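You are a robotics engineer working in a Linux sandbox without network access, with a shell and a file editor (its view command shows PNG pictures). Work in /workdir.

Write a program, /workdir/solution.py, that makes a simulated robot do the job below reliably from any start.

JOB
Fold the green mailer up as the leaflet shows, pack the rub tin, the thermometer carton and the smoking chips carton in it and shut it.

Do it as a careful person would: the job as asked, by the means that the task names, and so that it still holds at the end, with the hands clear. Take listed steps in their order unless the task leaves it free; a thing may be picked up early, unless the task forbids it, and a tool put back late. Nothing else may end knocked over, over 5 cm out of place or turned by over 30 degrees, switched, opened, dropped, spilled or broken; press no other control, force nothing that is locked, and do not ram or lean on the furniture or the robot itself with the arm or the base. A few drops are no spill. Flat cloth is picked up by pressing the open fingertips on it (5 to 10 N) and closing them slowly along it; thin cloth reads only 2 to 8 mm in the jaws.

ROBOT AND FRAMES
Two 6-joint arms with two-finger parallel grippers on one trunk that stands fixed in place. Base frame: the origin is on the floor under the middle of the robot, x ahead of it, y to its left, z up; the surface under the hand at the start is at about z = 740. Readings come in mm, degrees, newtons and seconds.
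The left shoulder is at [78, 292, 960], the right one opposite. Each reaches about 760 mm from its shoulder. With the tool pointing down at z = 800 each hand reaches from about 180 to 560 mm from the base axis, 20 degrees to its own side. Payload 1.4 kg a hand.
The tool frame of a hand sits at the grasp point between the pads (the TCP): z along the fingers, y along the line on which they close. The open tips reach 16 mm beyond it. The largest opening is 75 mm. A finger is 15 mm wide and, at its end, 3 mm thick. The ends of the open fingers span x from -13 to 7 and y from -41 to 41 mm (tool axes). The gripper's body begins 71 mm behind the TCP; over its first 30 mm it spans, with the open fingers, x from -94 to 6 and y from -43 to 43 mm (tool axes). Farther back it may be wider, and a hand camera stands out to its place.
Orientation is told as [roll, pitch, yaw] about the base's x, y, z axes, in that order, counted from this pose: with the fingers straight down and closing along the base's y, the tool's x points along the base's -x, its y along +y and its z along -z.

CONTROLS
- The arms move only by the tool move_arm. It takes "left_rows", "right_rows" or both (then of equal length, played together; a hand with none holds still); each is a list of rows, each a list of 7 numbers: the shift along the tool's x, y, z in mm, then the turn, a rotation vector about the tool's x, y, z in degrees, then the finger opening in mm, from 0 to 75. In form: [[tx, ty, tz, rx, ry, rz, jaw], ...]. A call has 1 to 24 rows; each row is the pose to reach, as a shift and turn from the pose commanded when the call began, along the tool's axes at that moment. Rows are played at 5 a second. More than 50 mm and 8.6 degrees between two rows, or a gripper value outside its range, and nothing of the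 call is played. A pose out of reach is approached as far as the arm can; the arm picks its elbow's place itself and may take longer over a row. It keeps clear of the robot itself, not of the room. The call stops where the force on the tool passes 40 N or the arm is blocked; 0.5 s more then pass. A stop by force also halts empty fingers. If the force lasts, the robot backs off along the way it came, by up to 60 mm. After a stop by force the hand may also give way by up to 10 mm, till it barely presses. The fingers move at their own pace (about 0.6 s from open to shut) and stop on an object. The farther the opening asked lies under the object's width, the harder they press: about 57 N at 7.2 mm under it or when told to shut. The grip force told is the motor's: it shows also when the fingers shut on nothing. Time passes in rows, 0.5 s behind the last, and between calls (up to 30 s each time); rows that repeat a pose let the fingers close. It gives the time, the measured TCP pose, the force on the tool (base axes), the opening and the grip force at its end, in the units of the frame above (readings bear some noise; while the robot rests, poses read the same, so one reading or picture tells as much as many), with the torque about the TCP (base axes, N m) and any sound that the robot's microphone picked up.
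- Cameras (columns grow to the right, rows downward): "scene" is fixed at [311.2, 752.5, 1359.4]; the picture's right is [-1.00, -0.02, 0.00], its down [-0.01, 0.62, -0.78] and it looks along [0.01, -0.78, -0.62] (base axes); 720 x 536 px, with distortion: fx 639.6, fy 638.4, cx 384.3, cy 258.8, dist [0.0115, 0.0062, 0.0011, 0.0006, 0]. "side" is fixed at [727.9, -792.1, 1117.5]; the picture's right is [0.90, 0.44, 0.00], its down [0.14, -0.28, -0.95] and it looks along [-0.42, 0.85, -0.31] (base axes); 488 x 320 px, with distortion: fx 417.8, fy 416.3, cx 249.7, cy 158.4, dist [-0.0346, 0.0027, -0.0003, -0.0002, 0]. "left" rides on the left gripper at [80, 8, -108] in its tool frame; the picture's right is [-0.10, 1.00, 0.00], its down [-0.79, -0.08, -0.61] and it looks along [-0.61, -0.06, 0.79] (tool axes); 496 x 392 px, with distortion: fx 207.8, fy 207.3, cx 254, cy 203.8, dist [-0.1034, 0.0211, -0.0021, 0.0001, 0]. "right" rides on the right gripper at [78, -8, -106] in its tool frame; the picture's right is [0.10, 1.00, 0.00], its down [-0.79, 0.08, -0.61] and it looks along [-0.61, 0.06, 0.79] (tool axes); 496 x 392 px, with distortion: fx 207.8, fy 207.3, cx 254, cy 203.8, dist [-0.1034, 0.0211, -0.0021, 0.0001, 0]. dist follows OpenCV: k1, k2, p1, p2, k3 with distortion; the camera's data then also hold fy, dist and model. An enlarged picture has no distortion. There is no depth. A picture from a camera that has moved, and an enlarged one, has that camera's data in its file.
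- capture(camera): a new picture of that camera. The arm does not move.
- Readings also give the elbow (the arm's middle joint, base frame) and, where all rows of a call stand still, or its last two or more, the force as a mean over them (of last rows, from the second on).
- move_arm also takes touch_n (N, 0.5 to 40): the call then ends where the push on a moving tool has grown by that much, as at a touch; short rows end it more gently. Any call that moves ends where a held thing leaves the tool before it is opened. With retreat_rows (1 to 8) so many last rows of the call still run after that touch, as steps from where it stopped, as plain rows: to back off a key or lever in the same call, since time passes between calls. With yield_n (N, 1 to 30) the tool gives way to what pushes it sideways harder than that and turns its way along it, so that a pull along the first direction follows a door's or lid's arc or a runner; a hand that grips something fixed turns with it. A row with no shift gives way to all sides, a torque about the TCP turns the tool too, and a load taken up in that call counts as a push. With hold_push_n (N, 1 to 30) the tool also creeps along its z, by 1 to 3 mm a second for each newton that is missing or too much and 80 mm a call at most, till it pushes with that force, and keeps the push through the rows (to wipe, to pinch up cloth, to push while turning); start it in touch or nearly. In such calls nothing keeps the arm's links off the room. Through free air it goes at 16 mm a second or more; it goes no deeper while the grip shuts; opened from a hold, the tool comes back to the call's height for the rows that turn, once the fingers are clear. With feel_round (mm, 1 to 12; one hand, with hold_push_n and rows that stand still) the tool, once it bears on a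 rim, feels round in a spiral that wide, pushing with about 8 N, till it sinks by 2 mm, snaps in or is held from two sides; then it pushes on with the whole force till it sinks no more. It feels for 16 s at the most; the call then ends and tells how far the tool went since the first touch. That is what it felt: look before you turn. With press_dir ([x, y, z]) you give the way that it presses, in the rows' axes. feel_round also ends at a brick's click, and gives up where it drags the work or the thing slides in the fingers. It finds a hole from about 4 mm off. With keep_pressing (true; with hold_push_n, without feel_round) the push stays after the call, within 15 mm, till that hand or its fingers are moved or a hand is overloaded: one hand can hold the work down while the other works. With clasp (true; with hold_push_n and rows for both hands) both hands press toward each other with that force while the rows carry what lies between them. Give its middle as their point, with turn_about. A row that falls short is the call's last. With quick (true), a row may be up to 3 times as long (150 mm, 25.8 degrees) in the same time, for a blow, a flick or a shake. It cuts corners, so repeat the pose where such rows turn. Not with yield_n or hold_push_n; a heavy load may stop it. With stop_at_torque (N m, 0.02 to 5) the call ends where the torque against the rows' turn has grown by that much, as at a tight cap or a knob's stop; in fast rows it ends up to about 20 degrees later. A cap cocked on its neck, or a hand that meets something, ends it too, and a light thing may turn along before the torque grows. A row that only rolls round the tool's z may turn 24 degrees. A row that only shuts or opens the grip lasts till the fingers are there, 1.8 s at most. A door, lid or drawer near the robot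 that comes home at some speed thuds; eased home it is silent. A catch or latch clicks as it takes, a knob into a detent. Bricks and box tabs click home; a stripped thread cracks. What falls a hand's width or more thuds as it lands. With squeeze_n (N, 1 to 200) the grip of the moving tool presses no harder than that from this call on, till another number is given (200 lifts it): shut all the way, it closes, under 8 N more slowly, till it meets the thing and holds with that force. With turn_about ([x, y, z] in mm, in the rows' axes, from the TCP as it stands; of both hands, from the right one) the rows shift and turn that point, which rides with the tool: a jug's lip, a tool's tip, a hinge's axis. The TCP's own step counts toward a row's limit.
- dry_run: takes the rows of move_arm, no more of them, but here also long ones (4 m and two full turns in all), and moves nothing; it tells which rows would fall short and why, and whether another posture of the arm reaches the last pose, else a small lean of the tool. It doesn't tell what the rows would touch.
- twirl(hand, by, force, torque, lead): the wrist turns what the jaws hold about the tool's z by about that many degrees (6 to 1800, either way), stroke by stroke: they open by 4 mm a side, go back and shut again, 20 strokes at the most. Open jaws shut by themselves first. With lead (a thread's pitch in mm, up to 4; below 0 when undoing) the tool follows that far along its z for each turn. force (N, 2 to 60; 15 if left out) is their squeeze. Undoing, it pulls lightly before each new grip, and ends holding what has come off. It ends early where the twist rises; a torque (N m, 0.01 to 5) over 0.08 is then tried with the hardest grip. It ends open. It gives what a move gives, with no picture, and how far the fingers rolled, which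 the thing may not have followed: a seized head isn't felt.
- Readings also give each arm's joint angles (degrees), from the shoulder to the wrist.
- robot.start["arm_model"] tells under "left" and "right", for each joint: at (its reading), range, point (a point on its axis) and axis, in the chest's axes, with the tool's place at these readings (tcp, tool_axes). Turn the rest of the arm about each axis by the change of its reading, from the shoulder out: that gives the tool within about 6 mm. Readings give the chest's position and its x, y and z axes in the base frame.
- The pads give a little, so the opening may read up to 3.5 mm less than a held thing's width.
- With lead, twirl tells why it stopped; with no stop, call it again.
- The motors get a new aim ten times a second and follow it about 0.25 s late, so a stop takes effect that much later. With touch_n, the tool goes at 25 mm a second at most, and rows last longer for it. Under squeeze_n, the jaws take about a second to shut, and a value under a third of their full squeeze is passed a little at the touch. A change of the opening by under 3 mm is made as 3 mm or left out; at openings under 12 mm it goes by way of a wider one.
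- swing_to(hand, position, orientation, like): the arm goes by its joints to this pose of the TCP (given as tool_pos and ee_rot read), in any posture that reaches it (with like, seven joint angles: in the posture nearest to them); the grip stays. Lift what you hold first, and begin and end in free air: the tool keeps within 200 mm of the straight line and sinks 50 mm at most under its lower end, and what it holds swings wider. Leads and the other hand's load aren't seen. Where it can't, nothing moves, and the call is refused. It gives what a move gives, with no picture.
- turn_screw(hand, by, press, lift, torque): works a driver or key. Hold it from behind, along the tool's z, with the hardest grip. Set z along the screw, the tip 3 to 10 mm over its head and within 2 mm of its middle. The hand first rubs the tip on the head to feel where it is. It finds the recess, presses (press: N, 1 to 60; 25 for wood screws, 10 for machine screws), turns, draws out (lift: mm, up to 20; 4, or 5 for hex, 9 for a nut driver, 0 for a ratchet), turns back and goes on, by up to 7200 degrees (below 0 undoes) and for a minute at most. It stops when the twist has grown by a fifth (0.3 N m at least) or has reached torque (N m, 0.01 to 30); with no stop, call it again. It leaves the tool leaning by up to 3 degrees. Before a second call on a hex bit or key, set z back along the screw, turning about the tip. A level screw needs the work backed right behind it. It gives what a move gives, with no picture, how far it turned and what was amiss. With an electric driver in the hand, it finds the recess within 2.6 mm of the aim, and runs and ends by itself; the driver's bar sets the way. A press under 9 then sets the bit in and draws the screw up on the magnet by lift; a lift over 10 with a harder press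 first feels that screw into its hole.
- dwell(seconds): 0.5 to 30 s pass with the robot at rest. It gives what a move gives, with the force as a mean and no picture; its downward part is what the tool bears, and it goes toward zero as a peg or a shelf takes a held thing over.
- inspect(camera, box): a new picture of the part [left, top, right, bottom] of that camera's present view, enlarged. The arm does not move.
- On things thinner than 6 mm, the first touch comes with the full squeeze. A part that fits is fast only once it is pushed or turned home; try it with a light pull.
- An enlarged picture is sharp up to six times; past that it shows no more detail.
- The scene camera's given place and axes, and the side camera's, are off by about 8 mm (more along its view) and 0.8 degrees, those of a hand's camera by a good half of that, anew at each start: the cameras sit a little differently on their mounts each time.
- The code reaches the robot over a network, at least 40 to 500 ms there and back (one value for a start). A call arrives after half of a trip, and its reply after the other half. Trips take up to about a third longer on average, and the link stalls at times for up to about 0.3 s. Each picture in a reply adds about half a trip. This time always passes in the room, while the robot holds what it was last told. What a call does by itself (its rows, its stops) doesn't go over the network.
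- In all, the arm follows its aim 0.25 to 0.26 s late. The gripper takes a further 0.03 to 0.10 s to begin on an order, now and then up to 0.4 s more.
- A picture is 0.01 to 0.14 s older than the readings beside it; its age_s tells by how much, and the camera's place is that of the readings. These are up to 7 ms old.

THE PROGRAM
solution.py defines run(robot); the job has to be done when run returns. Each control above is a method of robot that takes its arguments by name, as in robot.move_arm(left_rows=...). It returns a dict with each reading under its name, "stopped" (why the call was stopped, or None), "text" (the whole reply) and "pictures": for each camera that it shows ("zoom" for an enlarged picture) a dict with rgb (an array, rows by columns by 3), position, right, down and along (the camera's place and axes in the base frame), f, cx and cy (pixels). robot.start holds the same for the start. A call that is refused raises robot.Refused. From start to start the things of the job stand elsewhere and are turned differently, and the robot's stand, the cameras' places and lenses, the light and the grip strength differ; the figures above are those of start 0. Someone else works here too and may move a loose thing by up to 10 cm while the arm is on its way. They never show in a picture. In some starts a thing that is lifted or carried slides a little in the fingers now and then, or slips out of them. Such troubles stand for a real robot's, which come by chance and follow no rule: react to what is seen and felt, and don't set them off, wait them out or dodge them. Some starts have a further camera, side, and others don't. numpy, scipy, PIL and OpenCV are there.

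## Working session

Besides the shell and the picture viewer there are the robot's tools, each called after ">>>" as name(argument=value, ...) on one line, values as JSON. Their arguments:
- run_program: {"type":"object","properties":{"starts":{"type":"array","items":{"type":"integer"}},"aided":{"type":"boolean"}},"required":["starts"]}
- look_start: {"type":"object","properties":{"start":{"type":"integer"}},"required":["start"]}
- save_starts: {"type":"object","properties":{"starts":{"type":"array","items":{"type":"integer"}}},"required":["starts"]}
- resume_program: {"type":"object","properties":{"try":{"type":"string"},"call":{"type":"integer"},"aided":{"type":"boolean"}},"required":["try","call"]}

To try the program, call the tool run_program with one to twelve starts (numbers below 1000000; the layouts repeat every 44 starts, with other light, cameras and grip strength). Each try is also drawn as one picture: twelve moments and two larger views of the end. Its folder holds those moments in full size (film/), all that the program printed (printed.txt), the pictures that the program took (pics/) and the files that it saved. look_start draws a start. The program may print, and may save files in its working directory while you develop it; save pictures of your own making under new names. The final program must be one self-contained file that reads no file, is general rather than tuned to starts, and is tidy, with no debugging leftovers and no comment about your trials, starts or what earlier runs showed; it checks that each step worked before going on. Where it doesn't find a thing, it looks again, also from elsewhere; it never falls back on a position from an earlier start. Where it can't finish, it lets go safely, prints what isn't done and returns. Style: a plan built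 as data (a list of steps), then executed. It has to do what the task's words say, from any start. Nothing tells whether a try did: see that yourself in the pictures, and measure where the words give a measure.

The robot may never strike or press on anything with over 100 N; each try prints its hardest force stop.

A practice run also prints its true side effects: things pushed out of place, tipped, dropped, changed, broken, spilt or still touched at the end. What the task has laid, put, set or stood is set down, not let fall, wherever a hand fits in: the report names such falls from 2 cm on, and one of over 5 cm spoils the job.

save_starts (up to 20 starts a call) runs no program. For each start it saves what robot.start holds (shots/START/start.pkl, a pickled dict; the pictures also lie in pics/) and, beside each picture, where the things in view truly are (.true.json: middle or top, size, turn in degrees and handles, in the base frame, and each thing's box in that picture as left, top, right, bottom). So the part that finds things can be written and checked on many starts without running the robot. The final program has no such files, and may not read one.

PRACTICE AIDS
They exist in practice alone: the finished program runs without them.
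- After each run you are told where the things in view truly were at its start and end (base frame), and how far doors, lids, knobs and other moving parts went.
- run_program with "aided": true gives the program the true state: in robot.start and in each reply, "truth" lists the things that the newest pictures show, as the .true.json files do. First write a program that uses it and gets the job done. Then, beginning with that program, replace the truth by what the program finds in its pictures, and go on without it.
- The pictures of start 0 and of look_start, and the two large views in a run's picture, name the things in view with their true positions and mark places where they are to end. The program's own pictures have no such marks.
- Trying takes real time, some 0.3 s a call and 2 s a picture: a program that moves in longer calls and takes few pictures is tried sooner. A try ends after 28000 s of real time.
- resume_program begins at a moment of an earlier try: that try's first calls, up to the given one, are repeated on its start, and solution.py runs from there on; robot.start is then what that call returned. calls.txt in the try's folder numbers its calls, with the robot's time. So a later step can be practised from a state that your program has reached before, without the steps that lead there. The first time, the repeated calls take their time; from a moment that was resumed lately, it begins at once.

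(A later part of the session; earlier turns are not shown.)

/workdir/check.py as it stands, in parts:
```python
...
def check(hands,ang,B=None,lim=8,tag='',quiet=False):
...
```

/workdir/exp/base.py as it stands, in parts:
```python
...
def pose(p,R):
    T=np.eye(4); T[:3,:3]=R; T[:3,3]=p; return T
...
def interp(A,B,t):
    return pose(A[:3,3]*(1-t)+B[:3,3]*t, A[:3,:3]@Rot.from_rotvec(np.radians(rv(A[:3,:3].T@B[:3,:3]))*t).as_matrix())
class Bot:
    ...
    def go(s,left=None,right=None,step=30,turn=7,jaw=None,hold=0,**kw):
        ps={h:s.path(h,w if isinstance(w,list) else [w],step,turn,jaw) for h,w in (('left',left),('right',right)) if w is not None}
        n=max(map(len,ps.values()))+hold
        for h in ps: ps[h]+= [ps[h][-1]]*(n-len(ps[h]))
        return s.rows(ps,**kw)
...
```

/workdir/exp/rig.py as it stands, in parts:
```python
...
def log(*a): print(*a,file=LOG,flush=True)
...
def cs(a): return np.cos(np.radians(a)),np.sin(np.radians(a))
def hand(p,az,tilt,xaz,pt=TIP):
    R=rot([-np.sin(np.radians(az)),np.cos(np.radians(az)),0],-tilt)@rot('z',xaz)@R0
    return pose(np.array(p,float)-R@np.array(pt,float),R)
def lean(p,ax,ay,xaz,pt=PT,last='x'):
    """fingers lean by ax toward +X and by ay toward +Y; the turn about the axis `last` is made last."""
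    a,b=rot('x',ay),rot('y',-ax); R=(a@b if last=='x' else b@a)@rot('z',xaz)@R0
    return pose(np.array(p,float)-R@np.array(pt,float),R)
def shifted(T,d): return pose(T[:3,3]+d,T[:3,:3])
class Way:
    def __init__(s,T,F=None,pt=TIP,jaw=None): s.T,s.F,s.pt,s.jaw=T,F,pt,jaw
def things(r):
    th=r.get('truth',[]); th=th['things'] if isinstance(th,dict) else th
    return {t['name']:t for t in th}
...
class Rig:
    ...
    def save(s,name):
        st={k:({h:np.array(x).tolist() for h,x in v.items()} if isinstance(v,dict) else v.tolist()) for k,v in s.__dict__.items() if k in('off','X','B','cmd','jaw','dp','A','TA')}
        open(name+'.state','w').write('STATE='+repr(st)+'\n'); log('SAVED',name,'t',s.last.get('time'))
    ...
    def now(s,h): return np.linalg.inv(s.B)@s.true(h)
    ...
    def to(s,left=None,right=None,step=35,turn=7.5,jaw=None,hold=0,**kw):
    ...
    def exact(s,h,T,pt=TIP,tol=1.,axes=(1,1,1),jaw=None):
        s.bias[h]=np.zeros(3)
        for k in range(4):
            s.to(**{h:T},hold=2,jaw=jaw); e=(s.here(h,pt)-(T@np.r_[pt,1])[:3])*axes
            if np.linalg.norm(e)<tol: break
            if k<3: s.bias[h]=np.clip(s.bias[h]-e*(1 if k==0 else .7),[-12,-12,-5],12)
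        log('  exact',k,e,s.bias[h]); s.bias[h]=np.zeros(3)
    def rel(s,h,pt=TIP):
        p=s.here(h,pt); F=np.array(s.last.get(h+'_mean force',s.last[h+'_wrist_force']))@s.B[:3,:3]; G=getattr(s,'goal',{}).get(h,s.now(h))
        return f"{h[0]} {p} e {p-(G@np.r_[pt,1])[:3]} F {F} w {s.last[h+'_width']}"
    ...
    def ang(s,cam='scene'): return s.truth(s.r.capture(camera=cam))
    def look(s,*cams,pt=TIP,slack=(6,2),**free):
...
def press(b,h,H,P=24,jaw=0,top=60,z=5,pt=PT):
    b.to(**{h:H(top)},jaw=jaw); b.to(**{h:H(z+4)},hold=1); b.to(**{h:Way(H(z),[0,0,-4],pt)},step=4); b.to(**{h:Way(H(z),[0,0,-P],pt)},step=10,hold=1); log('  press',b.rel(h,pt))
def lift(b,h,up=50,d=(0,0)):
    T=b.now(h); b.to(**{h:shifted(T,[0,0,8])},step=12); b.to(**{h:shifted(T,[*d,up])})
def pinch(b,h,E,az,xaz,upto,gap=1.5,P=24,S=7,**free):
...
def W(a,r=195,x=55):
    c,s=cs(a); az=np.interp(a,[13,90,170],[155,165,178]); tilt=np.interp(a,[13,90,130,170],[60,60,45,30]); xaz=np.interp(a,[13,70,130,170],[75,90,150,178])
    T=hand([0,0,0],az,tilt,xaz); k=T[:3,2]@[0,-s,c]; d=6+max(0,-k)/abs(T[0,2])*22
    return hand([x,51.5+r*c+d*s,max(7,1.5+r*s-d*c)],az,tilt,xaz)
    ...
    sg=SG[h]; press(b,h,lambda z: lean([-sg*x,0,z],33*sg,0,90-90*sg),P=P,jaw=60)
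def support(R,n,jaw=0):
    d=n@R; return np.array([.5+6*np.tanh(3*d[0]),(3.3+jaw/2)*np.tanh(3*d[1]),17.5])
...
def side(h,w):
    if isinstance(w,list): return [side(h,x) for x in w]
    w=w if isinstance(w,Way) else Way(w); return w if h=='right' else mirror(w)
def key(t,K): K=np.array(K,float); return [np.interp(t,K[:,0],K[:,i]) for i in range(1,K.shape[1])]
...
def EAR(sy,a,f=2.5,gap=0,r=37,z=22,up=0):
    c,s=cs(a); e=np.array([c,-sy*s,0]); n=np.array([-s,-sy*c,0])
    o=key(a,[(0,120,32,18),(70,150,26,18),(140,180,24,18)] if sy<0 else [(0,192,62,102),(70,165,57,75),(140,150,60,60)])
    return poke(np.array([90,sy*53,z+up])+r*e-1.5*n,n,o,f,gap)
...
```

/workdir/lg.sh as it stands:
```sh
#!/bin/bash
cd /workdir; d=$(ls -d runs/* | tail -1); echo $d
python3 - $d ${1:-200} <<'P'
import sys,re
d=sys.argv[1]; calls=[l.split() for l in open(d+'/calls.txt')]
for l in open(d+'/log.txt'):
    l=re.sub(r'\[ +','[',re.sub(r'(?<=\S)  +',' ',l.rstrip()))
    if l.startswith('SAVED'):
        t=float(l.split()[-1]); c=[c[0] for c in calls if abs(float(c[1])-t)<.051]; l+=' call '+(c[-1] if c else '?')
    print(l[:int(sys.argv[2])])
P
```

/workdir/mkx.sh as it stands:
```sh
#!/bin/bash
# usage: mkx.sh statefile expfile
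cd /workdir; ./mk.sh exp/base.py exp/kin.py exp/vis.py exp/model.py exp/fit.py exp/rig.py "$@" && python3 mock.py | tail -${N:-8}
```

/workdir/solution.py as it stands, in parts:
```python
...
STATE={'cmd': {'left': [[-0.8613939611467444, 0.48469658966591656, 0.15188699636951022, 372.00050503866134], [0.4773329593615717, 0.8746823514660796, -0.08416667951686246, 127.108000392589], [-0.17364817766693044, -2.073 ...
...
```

>>> resume_program(try="008_start16", call=12, aided=true)

```text
start 16: the program ran to its end; ended at 172 s after 93 calls; force stops 0; side effects: gift mailer left inner is still touched; picture: runs/029_start16/film.png
truly, at the start (base frame, mm): green mailer middle [384.0, 6.0, 741.0], turned -92.0 degrees; rub tin middle [377.0, 312.0, 748.0], turned 58.0 degrees; green mailer inside top [388.0, 6.0, 743.0], turned -92.0 degrees; thermometer carton middle [599.0, -280.0, 748.0], turned 98.0 degrees; smoking chips carton middle [612.0, 310.0, 748.0], turned -140.0 degrees; green mailer left wall top middle [391.0, 174.0, 741.0], turned to -0.0 degrees (shut 90.0, open 0.0); green mailer left outer wall middle [389.0, 135.0, 741.0], turned to -0.0 degrees (shut 90.0, open 0.0); green mailer left inner wall middle [393.0, 212.0, 741.0], turned to -0.0 degrees (shut 90.0, open 0.0); green mailer left front ear middle [303.0, 123.0, 741.0], turned to -0.0 degrees (shut 90.0, open 0.0); green mailer right front ear middle [294.0, -103.0, 741.0], turned to -0.0 degrees (shut 90.0, open 0.0); green mailer left back ear middle [474.0, 116.0, 741.0], turned to 0.0 degrees (shut 90.0, open 0.0); green mailer front wall middle [297.0, 10.0, 741.0], turned to 0.0 degrees (shut 90.0, open 0.0); green mailer right outer wall middle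 [379.0, -122.0, 741.0], turned to -0.0 degrees (shut 90.0, open 0.0); green mailer right wall top middle [377.0, -161.0, 741.0], turned to -0.0 degrees (shut 90.0, open 0.0); green mailer back wall middle [471.0, 3.0, 741.0], turned to -0.0 degrees (shut 90.0, open 0.0); green mailer right inner wall middle [376.0, -199.0, 741.0], turned to -0.0 degrees (shut 90.0, open 0.0)
truly, at the end (base frame, mm): green mailer middle [388.0, 12.0, 742.0], turned -90.0 degrees; rub tin middle [377.0, 312.0, 748.0], turned 58.0 degrees; green mailer inside top [392.0, 12.0, 743.0], turned -90.0 degrees; thermometer carton middle [599.0, -280.0, 748.0], turned 98.0 degrees; smoking chips carton middle [612.0, 310.0, 748.0], turned -140.0 degrees; green mailer left inner wall middle [386.0, 218.0, 741.0], turned to 0.1 degrees (shut 90.0, open 0.0); green mailer left wall top middle [386.0, 180.0, 741.0], turned to -0.1 degrees (shut 90.0, open 0.0); green mailer left outer wall middle [387.0, 141.0, 742.0], turned to -0.0 degrees (shut 90.0, open 0.0); green mailer right lid wing middle [460.0, -96.0, 860.0], turned to 0.0 degrees (shut 90.0, open 0.0); green mailer right front ear middle [330.0, -101.0, 775.0], turned to -4.7 degrees (shut 90.0, open 0.0); green mailer left front ear middle [328.0, 124.0, 775.0], turned to -4.7 degrees (shut 90.0, open 0.0); green mailer left back ear middle [447.0, 125.0, 775.0], turned to -7.6 degrees (shut 90.0, open 0.0); green mailer right back ear middle [449.0, -100.0, 775.0], turned to -7.6 degrees (shut 90.0, open 0.0); green mailer right outer wall middle [389.0, -117.0, 742.0], turned to -0.0 degrees (shut 90.0, open 0.0); green mailer right wall top middle [389.0, -156.0, 742.0], turned to 0.3 degrees (shut 90.0, open 0.0); green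 mailer right inner wall middle [390.0, -194.0, 742.0], turned to -0.0 degrees (shut 90.0, open 0.0)
truly, parts that move: green mailer left wall top turns from 90 (shut) to 0 (open) degrees: -0 at the start, -0.2 to -0 on the way, -0.1 at the end; green mailer left outer wall turns from 90 (shut) to 0 (open) degrees: -0 at the start, -0 to -0 on the way, -0 at the end; green mailer left inner wall turns from 90 (shut) to 0 (open) degrees: -0 at the start, -0 to 0.2 on the way, 0.1 at the end; green mailer left front ear turns from 90 (shut) to 0 (open) degrees: -0 at the start, -16.4 to 1.2 on the way, -4.7 at the end; green mailer right front ear turns from 90 (shut) to 0 (open) degrees: -0 at the start, -16.4 to -0 on the way, -4.7 at the end; green mailer left back ear turns from 90 (shut) to 0 (open) degrees: 0 at the start, -18.6 to 0 on the way, -7.6 at the end; green mailer front wall turns from 90 (shut) to 0 (open) degrees: 0 at the start, 0 to 144.3 on the way, 80.8 at the end; green mailer right outer wall turns from 90 (shut) to 0 (open) degrees: -0 at the start, -0 to 0.2 on the way, -0 at the end
```

```bash
cd /workdir && ./lg.sh 170
```

```text
runs/029_start16
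  look ('right',) 168 317 dB [-1.4 0.7] 0.2 [0.2 -0.1 -3.4] | M[384, 6, 741] y-92 t0
  exact 1 [0.5 -0.4 -0. ] [1.6 -1. 0. ]
  down r [34.6 -49.3 7.1] e [-0.4 -1.1 1.6] F [-0.3 -0.1 6.5] w 74.9 [34.4 -125.6 2.4]
  pinch r [33.1 -44.6 -0.9] e [-1.9 3.6 -6.4] F [1.8 -0.9 21.2] w 51.4 M[384, 7, 742] y-92 t0 fw=6
  press l [-58.5 -9.8 -1.7] e [-8.5 -9.8 -6.7] F [-1.8 -3.5 28.5] w 0.0
  look ('right',) 298 583 dB [-1.6 1. ] 0.1 fw=7~1 [0.3 -0.2 -0.3] | M[383, 7, 741] y-92 t0 fw=6
  exact 3 [-0.2 0.4 0. ] [-2.4 -0.9 0. ]
  down r [110. 47.1 7.3] e [0. 1.9 1.8] F [-0. -2. 4.6] w 74.5 [110.2 123.4 2.6]
  pinch r [112.8 39. -3.5] e [2.8 -6.2 -9. ] F [0.5 1.1 24.8] w 68.2 M[384, 7, 741] y-92 t0 rbe=10 bw=51 fw=6
  look ('right',) 155 174 dB [4. 2.3] 0.0 bw=12~1 [-0.7 -0.4 -0.4] | M[384, 7, 741] y-92 t0 fw=6 bw=13
r [64.3 87. 185.2] e [9.3 8.9 -9.9] F [1.6 3.3 0.7] w 0.0 M[384, 7, 741] y-92 t0 bw=78 fw=6 l=8
  press l [-224.2 -4.3 3.6] e [-2.2 -4.3 -1.4] F [0.1 -3.2 23.7] w 60.1
  look ('left',) 285 632 dB [-6.4 0.2] 1.2 bw=39~1 [1.1 -0. 1.2] | M[380, 11, 742] y-91 t0 bw=38
SAVED h t 97.0 call 59
r [54.7 -63.3 157. ] e [-0.3 6. 2.3] F [-0.5 3.2 0.3] w 0.0 M[380, 11, 742] y-91 t0 l=7
r [35.6 3.4 70.4] e [-4.4 4.2 8.1] F [0.9 -1.7 1.1] w 0.0 M[380, 11, 742] y-91 t0 l=3 bw=129 fw=6
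  bear r [40.8 -18.5 43.8] e [1.4 -0.2 -1.3] F [1.7 3.2 11.6] w 0.0 M[380, 11, 741] y-91 t0 l=9 bw=146 rbe=-19 fw=6 lbe=-19
  look ('right', 'scene') 567 935 dB [-0.7 0. ] -0.4 fw=7~1 bw=82~1 l=1~1 rbe=-8~1 lbe=0~8 [0.2 0.4 5.1] [-1.2 -6.1 7.4] | M[380, 11, 742] y-91 t0 lbe=-8 rbe=-8
SAVED i t 121.0 call 70
  press l [-44.6 -1.3 -0.2] e [-9.6 -7.3 -5.2] F [-2.4 -0.9 28.1] w 0.0
  look ('right',) 133 293 dB [0.1 1.3] -0.0 fw=7~2 bw=81~1 [-0. -0.2 -2.8] | M[380, 11, 741] y-91 t0 fw=6 bw=82 lbe=-8 rbe=-8
  exact 3 [1.6 -0.3 1.2] [-4.1 1.3 -5. ]
r [22.9 -48.6 65.1] e [-0.6 -3.2 2.5] F [0.9 -4.1 1.3] w 0.0 M[380, 11, 741] y-91 t0 fw=94 bw=82 lbe=-8 rbe=-8
r [22.6 -92.8 52.1] e [1.8 -2.4 -3.6] F [-1.9 1.3 0.6] w 0.0 M[380, 11, 741] y-91 t0 fw=57 bw=82 lbe=-8 rbe=-8
M[385, 12, 743] y-90 t2 fw=50 lbe=-8 bw=81
  press l [-224.5 -1.6 4.9] e [-2.5 -1.6 -0.1] F [0.1 0.7 23.2] w 59.5
  look ('left',) 218 584 dB [4. 0.6] 1.2 fw=50~2 bw=80~1 [-0.7 -0.1 0. ] | M[388, 12, 742] y-90 t0 fw=49 lbe=-8 bw=80
SAVED j t 157.3 call 96
  bear r [10.4 -0.8 37.9] e [1.5 -1.9 3.5] F [1.3 -8. 15.7] w 0.0 M[388, 12, 741] y-90 t0 fw=144 bw=80 rfe=-14 lfe=-14 rbe=-8 lbe=-8
  look ('right', 'scene') 545 1089 dB [4.4 -0.3] 0.2 fw=81~1 bw=80~1 l=2~1 rfe=-5~1 lfe=0~8 rbe=-7~1 lbe=0~8 [-0.7 0.5 3. ] [-1.3 -7. 8.8] | M[388, 12, 742] y-90 t0 rfe=-
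SAVED k t 171.2 call 103
```

```bash
cd /workdir
cat >> exp/rig.py <<'E'
ROLL=[(0,0,8,66,50,0),(1,15,14,64,48,0),(2,35,16,54,45,0),(3,60,16,48,38,0),(4,82,20,48,30,40),(5,88,50,48,24,72),(6,88,92,48,17,-1),(7,88,120,48,10,-1),(8,89,145,48,4,-1),(9,90,165,48,0,-1),(10,90,180,48,0,-1)]
def strip_point(al,be,r):
    u=lambda a: np.array([cs(a)[0],0,cs(a)[1]]); e=u(al+be); n=u(al+be+90)
    return np.array([93.2,0,1.5])+71.1*u(al)+7*u(al+be/2)+r*e-1.5*n,e,n
def SW(t,f=None,out=0,y=-24,b0=8):
    al,be,r,tilt=key(t,[k[:5] for k in ROLL]); be+=(b0-8)*max(0,1-t); p,e,n=strip_point(al,be,r+out); p[1]=y
    under=max(0,69.3-r)*np.tan(np.radians(max(0,90-tilt-al-be))); p=p-under*n
    if t<=5: jaw=np.interp(t,[3,4,5],[0,40,72])
    else: jaw=min(72,(95+np.interp(t,[5,6,8,10],[30,8,2,0])-p[0])/cs(tilt)[0])
    R=lean([0,0,0],-tilt,np.interp(t,[1,4],[0,14]),90,last='y')[:3,:3]; pt=np.array([np.interp(t,[1,4],[.5,5]),jaw/2+1.7+1.7*np.tanh(3*n@R[:,1]),17.5])
    F=np.interp(t,[3,5],[1.6,2.5])*n+np.interp(t,[2,3,5,6,8],[-1.5,0,0,1,0])*e if t<=6 else np.array([np.interp(t,[6,8],[-1,0]),0,-3.5])
    return Way(pose(p-R@pt,R),F*(1 if f is None else f),pt,jaw)
E
cat > exp/e17.py <<'E'
def ears(b,h,top):
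    s=h[0]; go=lambda w,**k: b.to(**{h:side(h,w)},**k)
    go([lean([170,-60,110],-20,0,100),EAR(-1,0,0,26,up=45)],jaw=0); go(EAR(-1,0,0,22))
    go([EAR(-1,t) for t in np.linspace(0,top,13)],step=12,hold=1); log(b.ang(h))
    go([EAR(-1,t,0) for t in np.linspace(top,55,6)],step=15); go(EAR(-1,55,0,5,up=60))
    go([hand([190,30,90],170,45,80),EAR(1,0,0,35,r=75,up=16),EAR(1,0,0,26,up=8)])
    go([EAR(1,t,up=6) for t in np.linspace(0,top,13)],step=12,hold=1); log(b.ang(h))
    go([EAR(1,t,0,up=6) for t in np.linspace(top,60,6)],step=15); go(hand([170,0,60],165,50,75)); go(lean([150,0,130],-15,0,170),hold=3)
    b.A.update({s+'fe':68,s+'be':65,'bw':70}); b.look(h,'scene',fw=8,bw=12,**{s+'fe':15,s+'be':15})
def run(robot):
    b=Rig(robot,STATE); b.A['lbe']=-8; b.A['lfe']=-5
    lift(b,'left',90,(40,0)); press(b,'left',lambda z: lean([-50,3,z],33,5,0),jaw=50,top=95)
    ears(b,'right',140)
    a=b.A['bw']-12; b.to(right=[hand([200,60,170],165,50,100),W(a,x=170),W(a)]); b.to(right=[W(t) for t in np.linspace(a,97,5)],hold=1); log(b.ang('right'))
    b.to(right=[W(75),W(75,x=175)],step=20); b.to(right=lean([230,-20,110],-10,0,110),hold=3); b.A['bw']=80; b.look('right','scene',fw=5,bw=8)
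    b.save('m')
    pinch(b,'right',[240.5,-33],0,90,24); lift(b,'right',35,(5,0)); b.A['riw']=7
    w=SW(0,0,out=14); b.to(right=shifted(w.T,[0,0,25]),jaw=0,hold=3,squeeze_n=40); b.look('right',riw=4); b0=max(7,b.A['riw'])
    w=SW(0,0,out=12,b0=b0); b.exact('right',w.T,w.pt); log(b.rel('right',w.pt))
    b.save('n'); t0=0
    for t in (0,1,2,3,4,5,6,7,8,9,10):
        ws=[SW(x,b0=b0) for x in np.linspace(t0,t,4)[1:]]; b.to(right=ws,step=14,hold=1); t0=t; log(t,b.rel('right',ws[-1].pt),b.ang('right'))
        if t in(6,9): b.ang('scene')
    b.to(right=ws[-1].T,jaw=0,hold=3); log(b.rel('right'),b.ang('right'))
    b.to(right=b.now('right'),jaw=40,hold=2); lift(b,'right',90); log(b.ang('right'),b.ang('scene'))
    b.save('o')
E
./mkx.sh runs/029_start16/k.state exp/e17.py; cat > tmp1.py <<'E'
from check import *
src=open('exp/rig.py').read(); exec(src[src.index('TIP=np'):src.index('def things')]); exec(src[src.index('def support'):])
for t in range(11):
    al,be=ROLL[t][1:3]; w=SW(t); check({'right':(w.T,w.jaw),'left':(lean([-50,3,3],33,5,0),50)},{'fw':82,'bw':82,'rfe':88,'rbe':88,'row':al,'rwt':be/2,'riw':be/2},tag=f'{t} jaw {w.jaw:.0f}',quiet=True,lim=6)
E
python3 tmp1.py
```

```text
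0 jaw 0 R L fw:finger=5 lfe:finger=5
1 jaw 0 R L fw:finger=5 lfe:finger=5
2 jaw 0 R riw:finger=1 L fw:finger=5 lfe:finger=5
3 jaw 0 R riw:finger=5 L fw:finger=5 lfe:finger=5
4 jaw 40 R L fw:finger=5 lfe:finger=5
5 jaw 72 R L fw:finger=5 lfe:finger=5
6 jaw 63 R L fw:finger=5 lfe:finger=5
7 jaw 54 R L fw:finger=5 lfe:finger=5
8 jaw 39 R rfe:finger=5 row:finger=3 rwt:finger=4 L fw:finger=5 lfe:finger=5
9 jaw 24 R rfe:finger=3 row:finger=1 rwt:finger=1 riw:finger=4 L fw:finger=5 lfe:finger=5
10 jaw 10 R rfe:finger=2 rbe:finger=5 row:finger=0 rwt:finger=0 riw:finger=0 L fw:finger=5 lfe:finger=5Traceback (most recent call last):
  File "/workdir/mock.py", line 27, in <module>
    run(Mock()); print('mock ok')
    ~~~^^^^^^^^
  File "<string>", line 429, in run
  File "<string>", line 422, in ears
  File "<string>", line 418, in <lambda>
  File "<string>", line 305, in to
  File "<string>", line 297, in aim
RuntimeError: right limit [ 493.5 -169.2  784.2] [ -0.3  90.1  21.7  91.8  30.1 -23.1]
```

```bash
cd /workdir && sed -i 's/\[(0,192,62,102),(70,165,57,75)/[(0,183,63,100),(70,165,57,75)/' exp/rig.py && sed -i "s/lean(\[-50,3,z\],33,5,0),jaw=50/lean([-48,5,z],33,2,0),jaw=32/; s/EAR(1,0,0,35,r=75,up=16),EAR(1,0,0,26,up=8)/EAR(1,0,0,26,r=75,up=16),EAR(1,0,0,24,up=8)/" exp/e17.py && ./mkx.sh runs/029_start16/k.state exp/e17.py
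```

```text
mock ok
```

>>> resume_program(try="029_start16", call=103, aided=true)

```text
start 16: the program ran to its end; ended at 272 s after 74 calls; force stops 0; side effects: gift mailer is still touched; picture: runs/030_start16/film.png
truly, at the start (base frame, mm): green mailer middle [384.0, 6.0, 741.0], turned -92.0 degrees; rub tin middle [377.0, 312.0, 748.0], turned 58.0 degrees; green mailer inside top [388.0, 6.0, 743.0], turned -92.0 degrees; thermometer carton middle [599.0, -280.0, 748.0], turned 98.0 degrees; smoking chips carton middle [612.0, 310.0, 748.0], turned -140.0 degrees; green mailer left wall top middle [391.0, 174.0, 741.0], turned to -0.0 degrees (shut 90.0, open 0.0); green mailer left outer wall middle [389.0, 135.0, 741.0], turned to -0.0 degrees (shut 90.0, open 0.0); green mailer left inner wall middle [393.0, 212.0, 741.0], turned to -0.0 degrees (shut 90.0, open 0.0); green mailer left front ear middle [303.0, 123.0, 741.0], turned to -0.0 degrees (shut 90.0, open 0.0); green mailer right front ear middle [294.0, -103.0, 741.0], turned to -0.0 degrees (shut 90.0, open 0.0); green mailer left back ear middle [474.0, 116.0, 741.0], turned to 0.0 degrees (shut 90.0, open 0.0); green mailer front wall middle [297.0, 10.0, 741.0], turned to 0.0 degrees (shut 90.0, open 0.0); green mailer right outer wall middle [379.0, -122.0, 741.0], turned to -0.0 degrees (shut 90.0, open 0.0); green mailer right wall top middle [377.0, -161.0, 741.0], turned to -0.0 degrees (shut 90.0, open 0.0); green mailer back wall middle [471.0, 3.0, 741.0], turned to -0.0 degrees (shut 90.0, open 0.0); green mailer right inner wall middle [376.0, -199.0, 741.0], turned to -0.0 degrees (shut 90.0, open 0.0)
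truly, at the end (base frame, mm): green mailer middle [385.0, 18.0, 741.0], turned -89.0 degrees; rub tin middle [376.0, 313.0, 748.0], turned 56.0 degrees; green mailer inside top [389.0, 18.0, 743.0], turned -89.0 degrees; thermometer carton middle [599.0, -280.0, 748.0], turned 98.0 degrees; smoking chips carton middle [612.0, 310.0, 748.0], turned -140.0 degrees; green mailer back wall middle [444.0, 18.0, 776.0], turned to 78.0 degrees (shut 90.0, open 0.0); green mailer left outer wall middle [384.0, 147.0, 742.0], turned to 0.4 degrees (shut 90.0, open 0.0); green mailer front wall middle [328.0, 17.0, 776.0], turned to 80.5 degrees (shut 90.0, open 0.0); green mailer left back ear middle [445.0, 131.0, 774.0], turned to -7.6 degrees (shut 90.0, open 0.0); green mailer right front ear middle [333.0, -96.0, 776.0], turned to 8.9 degrees (shut 90.0, open 0.0); green mailer left front ear middle [325.0, 129.0, 775.0], turned to -4.7 degrees (shut 90.0, open 0.0); green mailer right lid wing middle [464.0, -89.0, 859.0], turned to 1.4 degrees (shut 90.0, open 0.0); green mailer left wall top middle [383.0, 185.0, 742.0], turned to -0.1 degrees (shut 90.0, open 0.0); green mailer right back ear middle [448.0, -94.0, 774.0], turned to -5.5 degrees (shut 90.0, open 0.0); green mailer right outer wall middle [387.0, -111.0, 742.0], turned to 0.2 degrees (shut 90.0, open 0.0); green mailer lid middle [463.0, 19.0, 860.0], turned to -1.2 degrees (shut 90.0, open 0.0)
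truly, parts that move: green mailer left wall top turns from 90 (shut) to 0 (open) degrees: -0 at the start, -0.2 to -0 on the way, -0.1 at the end; green mailer left outer wall turns from 90 (shut) to 0 (open) degrees: -0 at the start, -0 to 0.9 on the way, 0.4 at the end; green mailer left inner wall turns from 90 (shut) to 0 (open) degrees: -0 at the start, -0 to 0.2 on the way, 0.1 at the end; green mailer left front ear turns from 90 (shut) to 0 (open) degrees: -0 at the start, -16.4 to 1.2 on the way, -4.7 at the end; green mailer right front ear turns from 90 (shut) to 0 (open) degrees: -0 at the start, -16.4 to 24.4 on the way, 8.9 at the end; green mailer left back ear turns from 90 (shut) to 0 (open) degrees: 0 at the start, -18.6 to 0 on the way, -7.6 at the end; green mailer front wall turns from 90 (shut) to 0 (open) degrees: 0 at the start, 0 to 144.3 on the way, 80.5 at the end; green mailer right outer wall turns from 90 (shut) to 0 (open) degrees: -0 at the start, -2.1 to 0.3 on the way, 0.2 at the end
```

```bash
cd /workdir && ./lg.sh 190
```

```text
runs/030_start16
  press l [-53.6 -1. 1. ] e [-5.6 -6. -4. ] F [-0.9 0.2 25.5] w 31.5
M[389, 13, 742] y-89 t1 rfe=24 fw=100 row=-2 bw=77 lfe=-5 lbe=-8 rwt=2 rbe=-8
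M[393, 13, 741] y-86 t0 rbe=-6 bw=77 rfe=9 fw=81 lbe=-8 lfe=-5
  look ('right', 'scene') 484 1074 dB [3.5 2.1] 3.0 fw=81~1 bw=76~1 rfe=71~14 rbe=65~15 [-0.4 0. -0.7] [-2.6 -7. 7.7] | M[393, 13, 741] y-86 t0 bw=77 fw=81 lbe=-8 lfe=-5 rfe=9 rbe=-6
M[379, 8, 741] y-96 t0 tf=6 bw=78 fw=81 lbe=-8 lfe=-5
  look ('right', 'scene') 489 930 dB [-9.5 -2.7] -7.4 fw=81~1 bw=78~1 [1.7 0.5 -0.6] [-0.4 -3.8 7.7] | M[382, 9, 741] y-94 t0 bw=78 fw=81 lbe=-8 lfe=-5
SAVED m t 221.4 call 128
  look ('right',) 166 232 dB [0.3 -0.6] -0.1 [-0. 0.1 -1.6] | M[382, 9, 741] y-94 t0 bw=78 fw=81 lbe=-8 lfe=-5 rfe=9 rbe=-6
  exact 0 [-0.4 0.7 0. ] [0. 0. 0.]
  down r [167.5 -32.6 5.8] e [1.8 0.4 0.3] F [0.5 -2.3 5.3] w 74.9 [243.8 -33. 0.8]
STOP stopped in row 9 (right hand): the arm was blocked (forearm on something outside); the commanded pose is now the measured one
  pinch r [160.2 -6.5 2.4] e [-5.5 26.5 -3.1] F [2.5 -1.1 1.2] w 48.7 M[384, 11, 741] y-92 t0 bw=74 fw=81 lbe=-8 lfe=-5 rfe=9 rbe=-6
  look ('right',) 405 676 dB [7.4 5.5] 3.6 riw=2~1 [-1.2 -1. 1.4] | M[385, 18, 741] y-89 t0 bw=78 fw=80 lbe=-8 lfe=-5
  exact 1 [-0.3 0.5 0.2] [0.2 -1.2 -1.8]
r [248.9 -23.5 8. ] e [-0.3 0.5 0.2] F [0.1 -0.1 1. ] w 0.0
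SAVED n t 247.9 call 146
0 r [230.6 -26. 11.2] e [-6.7 -2. 4.9] F [0.9 1.6 -1.2] w 0.0 M[385, 18, 741] y-89 t0 bw=78 fw=80 lbe=-8 lfe=-5
1 r [218.5 -24.1 55.2] e [-7.2 -0.1 4. ] F [0.7 1.5 -1.2] w 0.0 M[385, 18, 741] y-89 t0 bw=78 fw=80 lbe=-8 lfe=-5 rfe=9
2 r [185.9 -25.2 90.2] e [-5.8 -1.2 2.1] F [1.2 2.1 0.1] w 0.0 M[385, 18, 741] y-89 t0 bw=78 fw=80 lbe=-8 lfe=-5 rfe=9
3 r [139.2 -25.6 118.2] e [-5.2 -1.6 2.4] F [0.3 1.9 -0.4] w 0.0 M[385, 18, 741] y-89 t0 bw=78 fw=80 lbe=-8 lfe=-5 rfe=9 rbe=-6
4 r [89.1 -27.5 124.6] e [-5.2 -3.5 -1.6] F [0.2 3.7 -1.5] w 40.5 M[385, 18, 741] y-89 t0 bw=78 fw=80 lbe=-8 lfe=-5 rfe=9 rbe=-6
5 r [56.8 -30.1 108.2] e [-1.5 -6.1 -4. ] F [1.3 -0.4 0.3] w 71.7 M[385, 18, 741] y-89 t0 bw=78 rfe=9 fw=80 lbe=-8 lfe=-5 rbe=-6
6 r [45.1 -30.8 71.5] e [2.3 -6.8 -7.6] F [1.8 -1.6 0. ] w 62.7 M[385, 18, 741] y-89 t0 rfe=9 bw=78 fw=80 lbe=-8 lfe=-5 rbe=-6
7 r [53.1 -32.7 44.3] e [6.4 -8.7 -10.8] F [2.9 -1.7 -0.1] w 53.8 M[385, 18, 741] y-89 t0 rfe=9 bw=78 fw=80 lbe=-8 lfe=-5 rbe=-6
8 r [66.4 -32.5 25.7] e [8. -8.5 -11.1] F [2. -1.1 0.1] w 38.8 M[385, 18, 741] y-89 t0 rfe=9 bw=78 fw=80 lbe=-8 lfe=-5 rbe=-6
9 r [79.1 -30.4 18. ] e [6.7 -6.4 -9.5] F [1.3 -1.5 0.1] w 23.2 M[385, 18, 741] y-89 t0 rfe=9 bw=78 fw=80 lbe=-8 rbe=-6 lfe=-5
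10 r [89.3 -31.2 14.7] e [4.6 -7.2 -9.9] F [-0.2 0.3 -0.1] w 10.5 M[385, 18, 741] y-89 t0 rfe=9 bw=78 fw=80 lbe=-8 lfe=-5 rbe=-6
r [92.8 -23.5 22.2] e [3. -3.5 -5. ] F [-0.6 0.4 -1.5] w 0.0 M[385, 18, 741] y-89 t0 rfe=9 bw=78 fw=80 lbe=-8 rbe=-6 lfe=-5
M[385, 18, 741] y-89 t0 bw=78 fw=80 lbe=-8 rfe=9 lfe=-5 rbe=-6 M[385, 18, 741] y-89 t0 bw=78 fw=80 lbe=-8 rfe=9 lfe=-5 rbe=-6
SAVED o t 271.4 call 176
```

```bash
cd /workdir && ls && ls runs | tail -5 && ls runs/030_start16 runs/030_start16/pics | head -100
```

```text
__pycache__
check.py
exp
fit1.pkl
grid.py
lg.sh
mk.sh
mkx.sh
mock.py
pics
plan.py
press_fit.pkl
runs
shots
solution.py
src
start0
tmp1.py
tmp10.py
tmp11.py
tmp2.py
tmp3.py
tmp4.py
tmp5.py
tmp6.py
tmp7.py
tmp8.py
tmp9.py
topview.py
util.py
v
026_start16
027_start16
028_start16
029_start16
030_start16
runs/030_start16:
calls.txt
film
film.png
log.txt
m.state
n.state
o.state
pics
printed.txt
solution.py

runs/030_start16/pics:
142_right.json
142_right.png
148_right.json
148_right.png
153_right.json
153_right.png
154_scene.json
154_scene.png
157_right.json
157_right.png
161_right.json
161_right.png
162_scene.json
162_scene.png
165_right.json
165_right.png
172_right.json
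172_right.png
177_right.json
177_right.png
182_right.json
182_right.png
184_right.json
184_right.png
186_right.json
186_right.png
188_right.json
188_right.png
190_right.json
190_right.png
192_right.json
192_right.png
194_right.json
194_right.png
195_scene.json
195_scene.png
197_right.json
197_right.png
199_right.json
199_right.png
201_right.json
201_right.png
202_scene.json
202_scene.png
204_right.json
204_right.png
206_right.json
206_right.png
210_right.json
210_right.png
211_scene.json
211_scene.png
```

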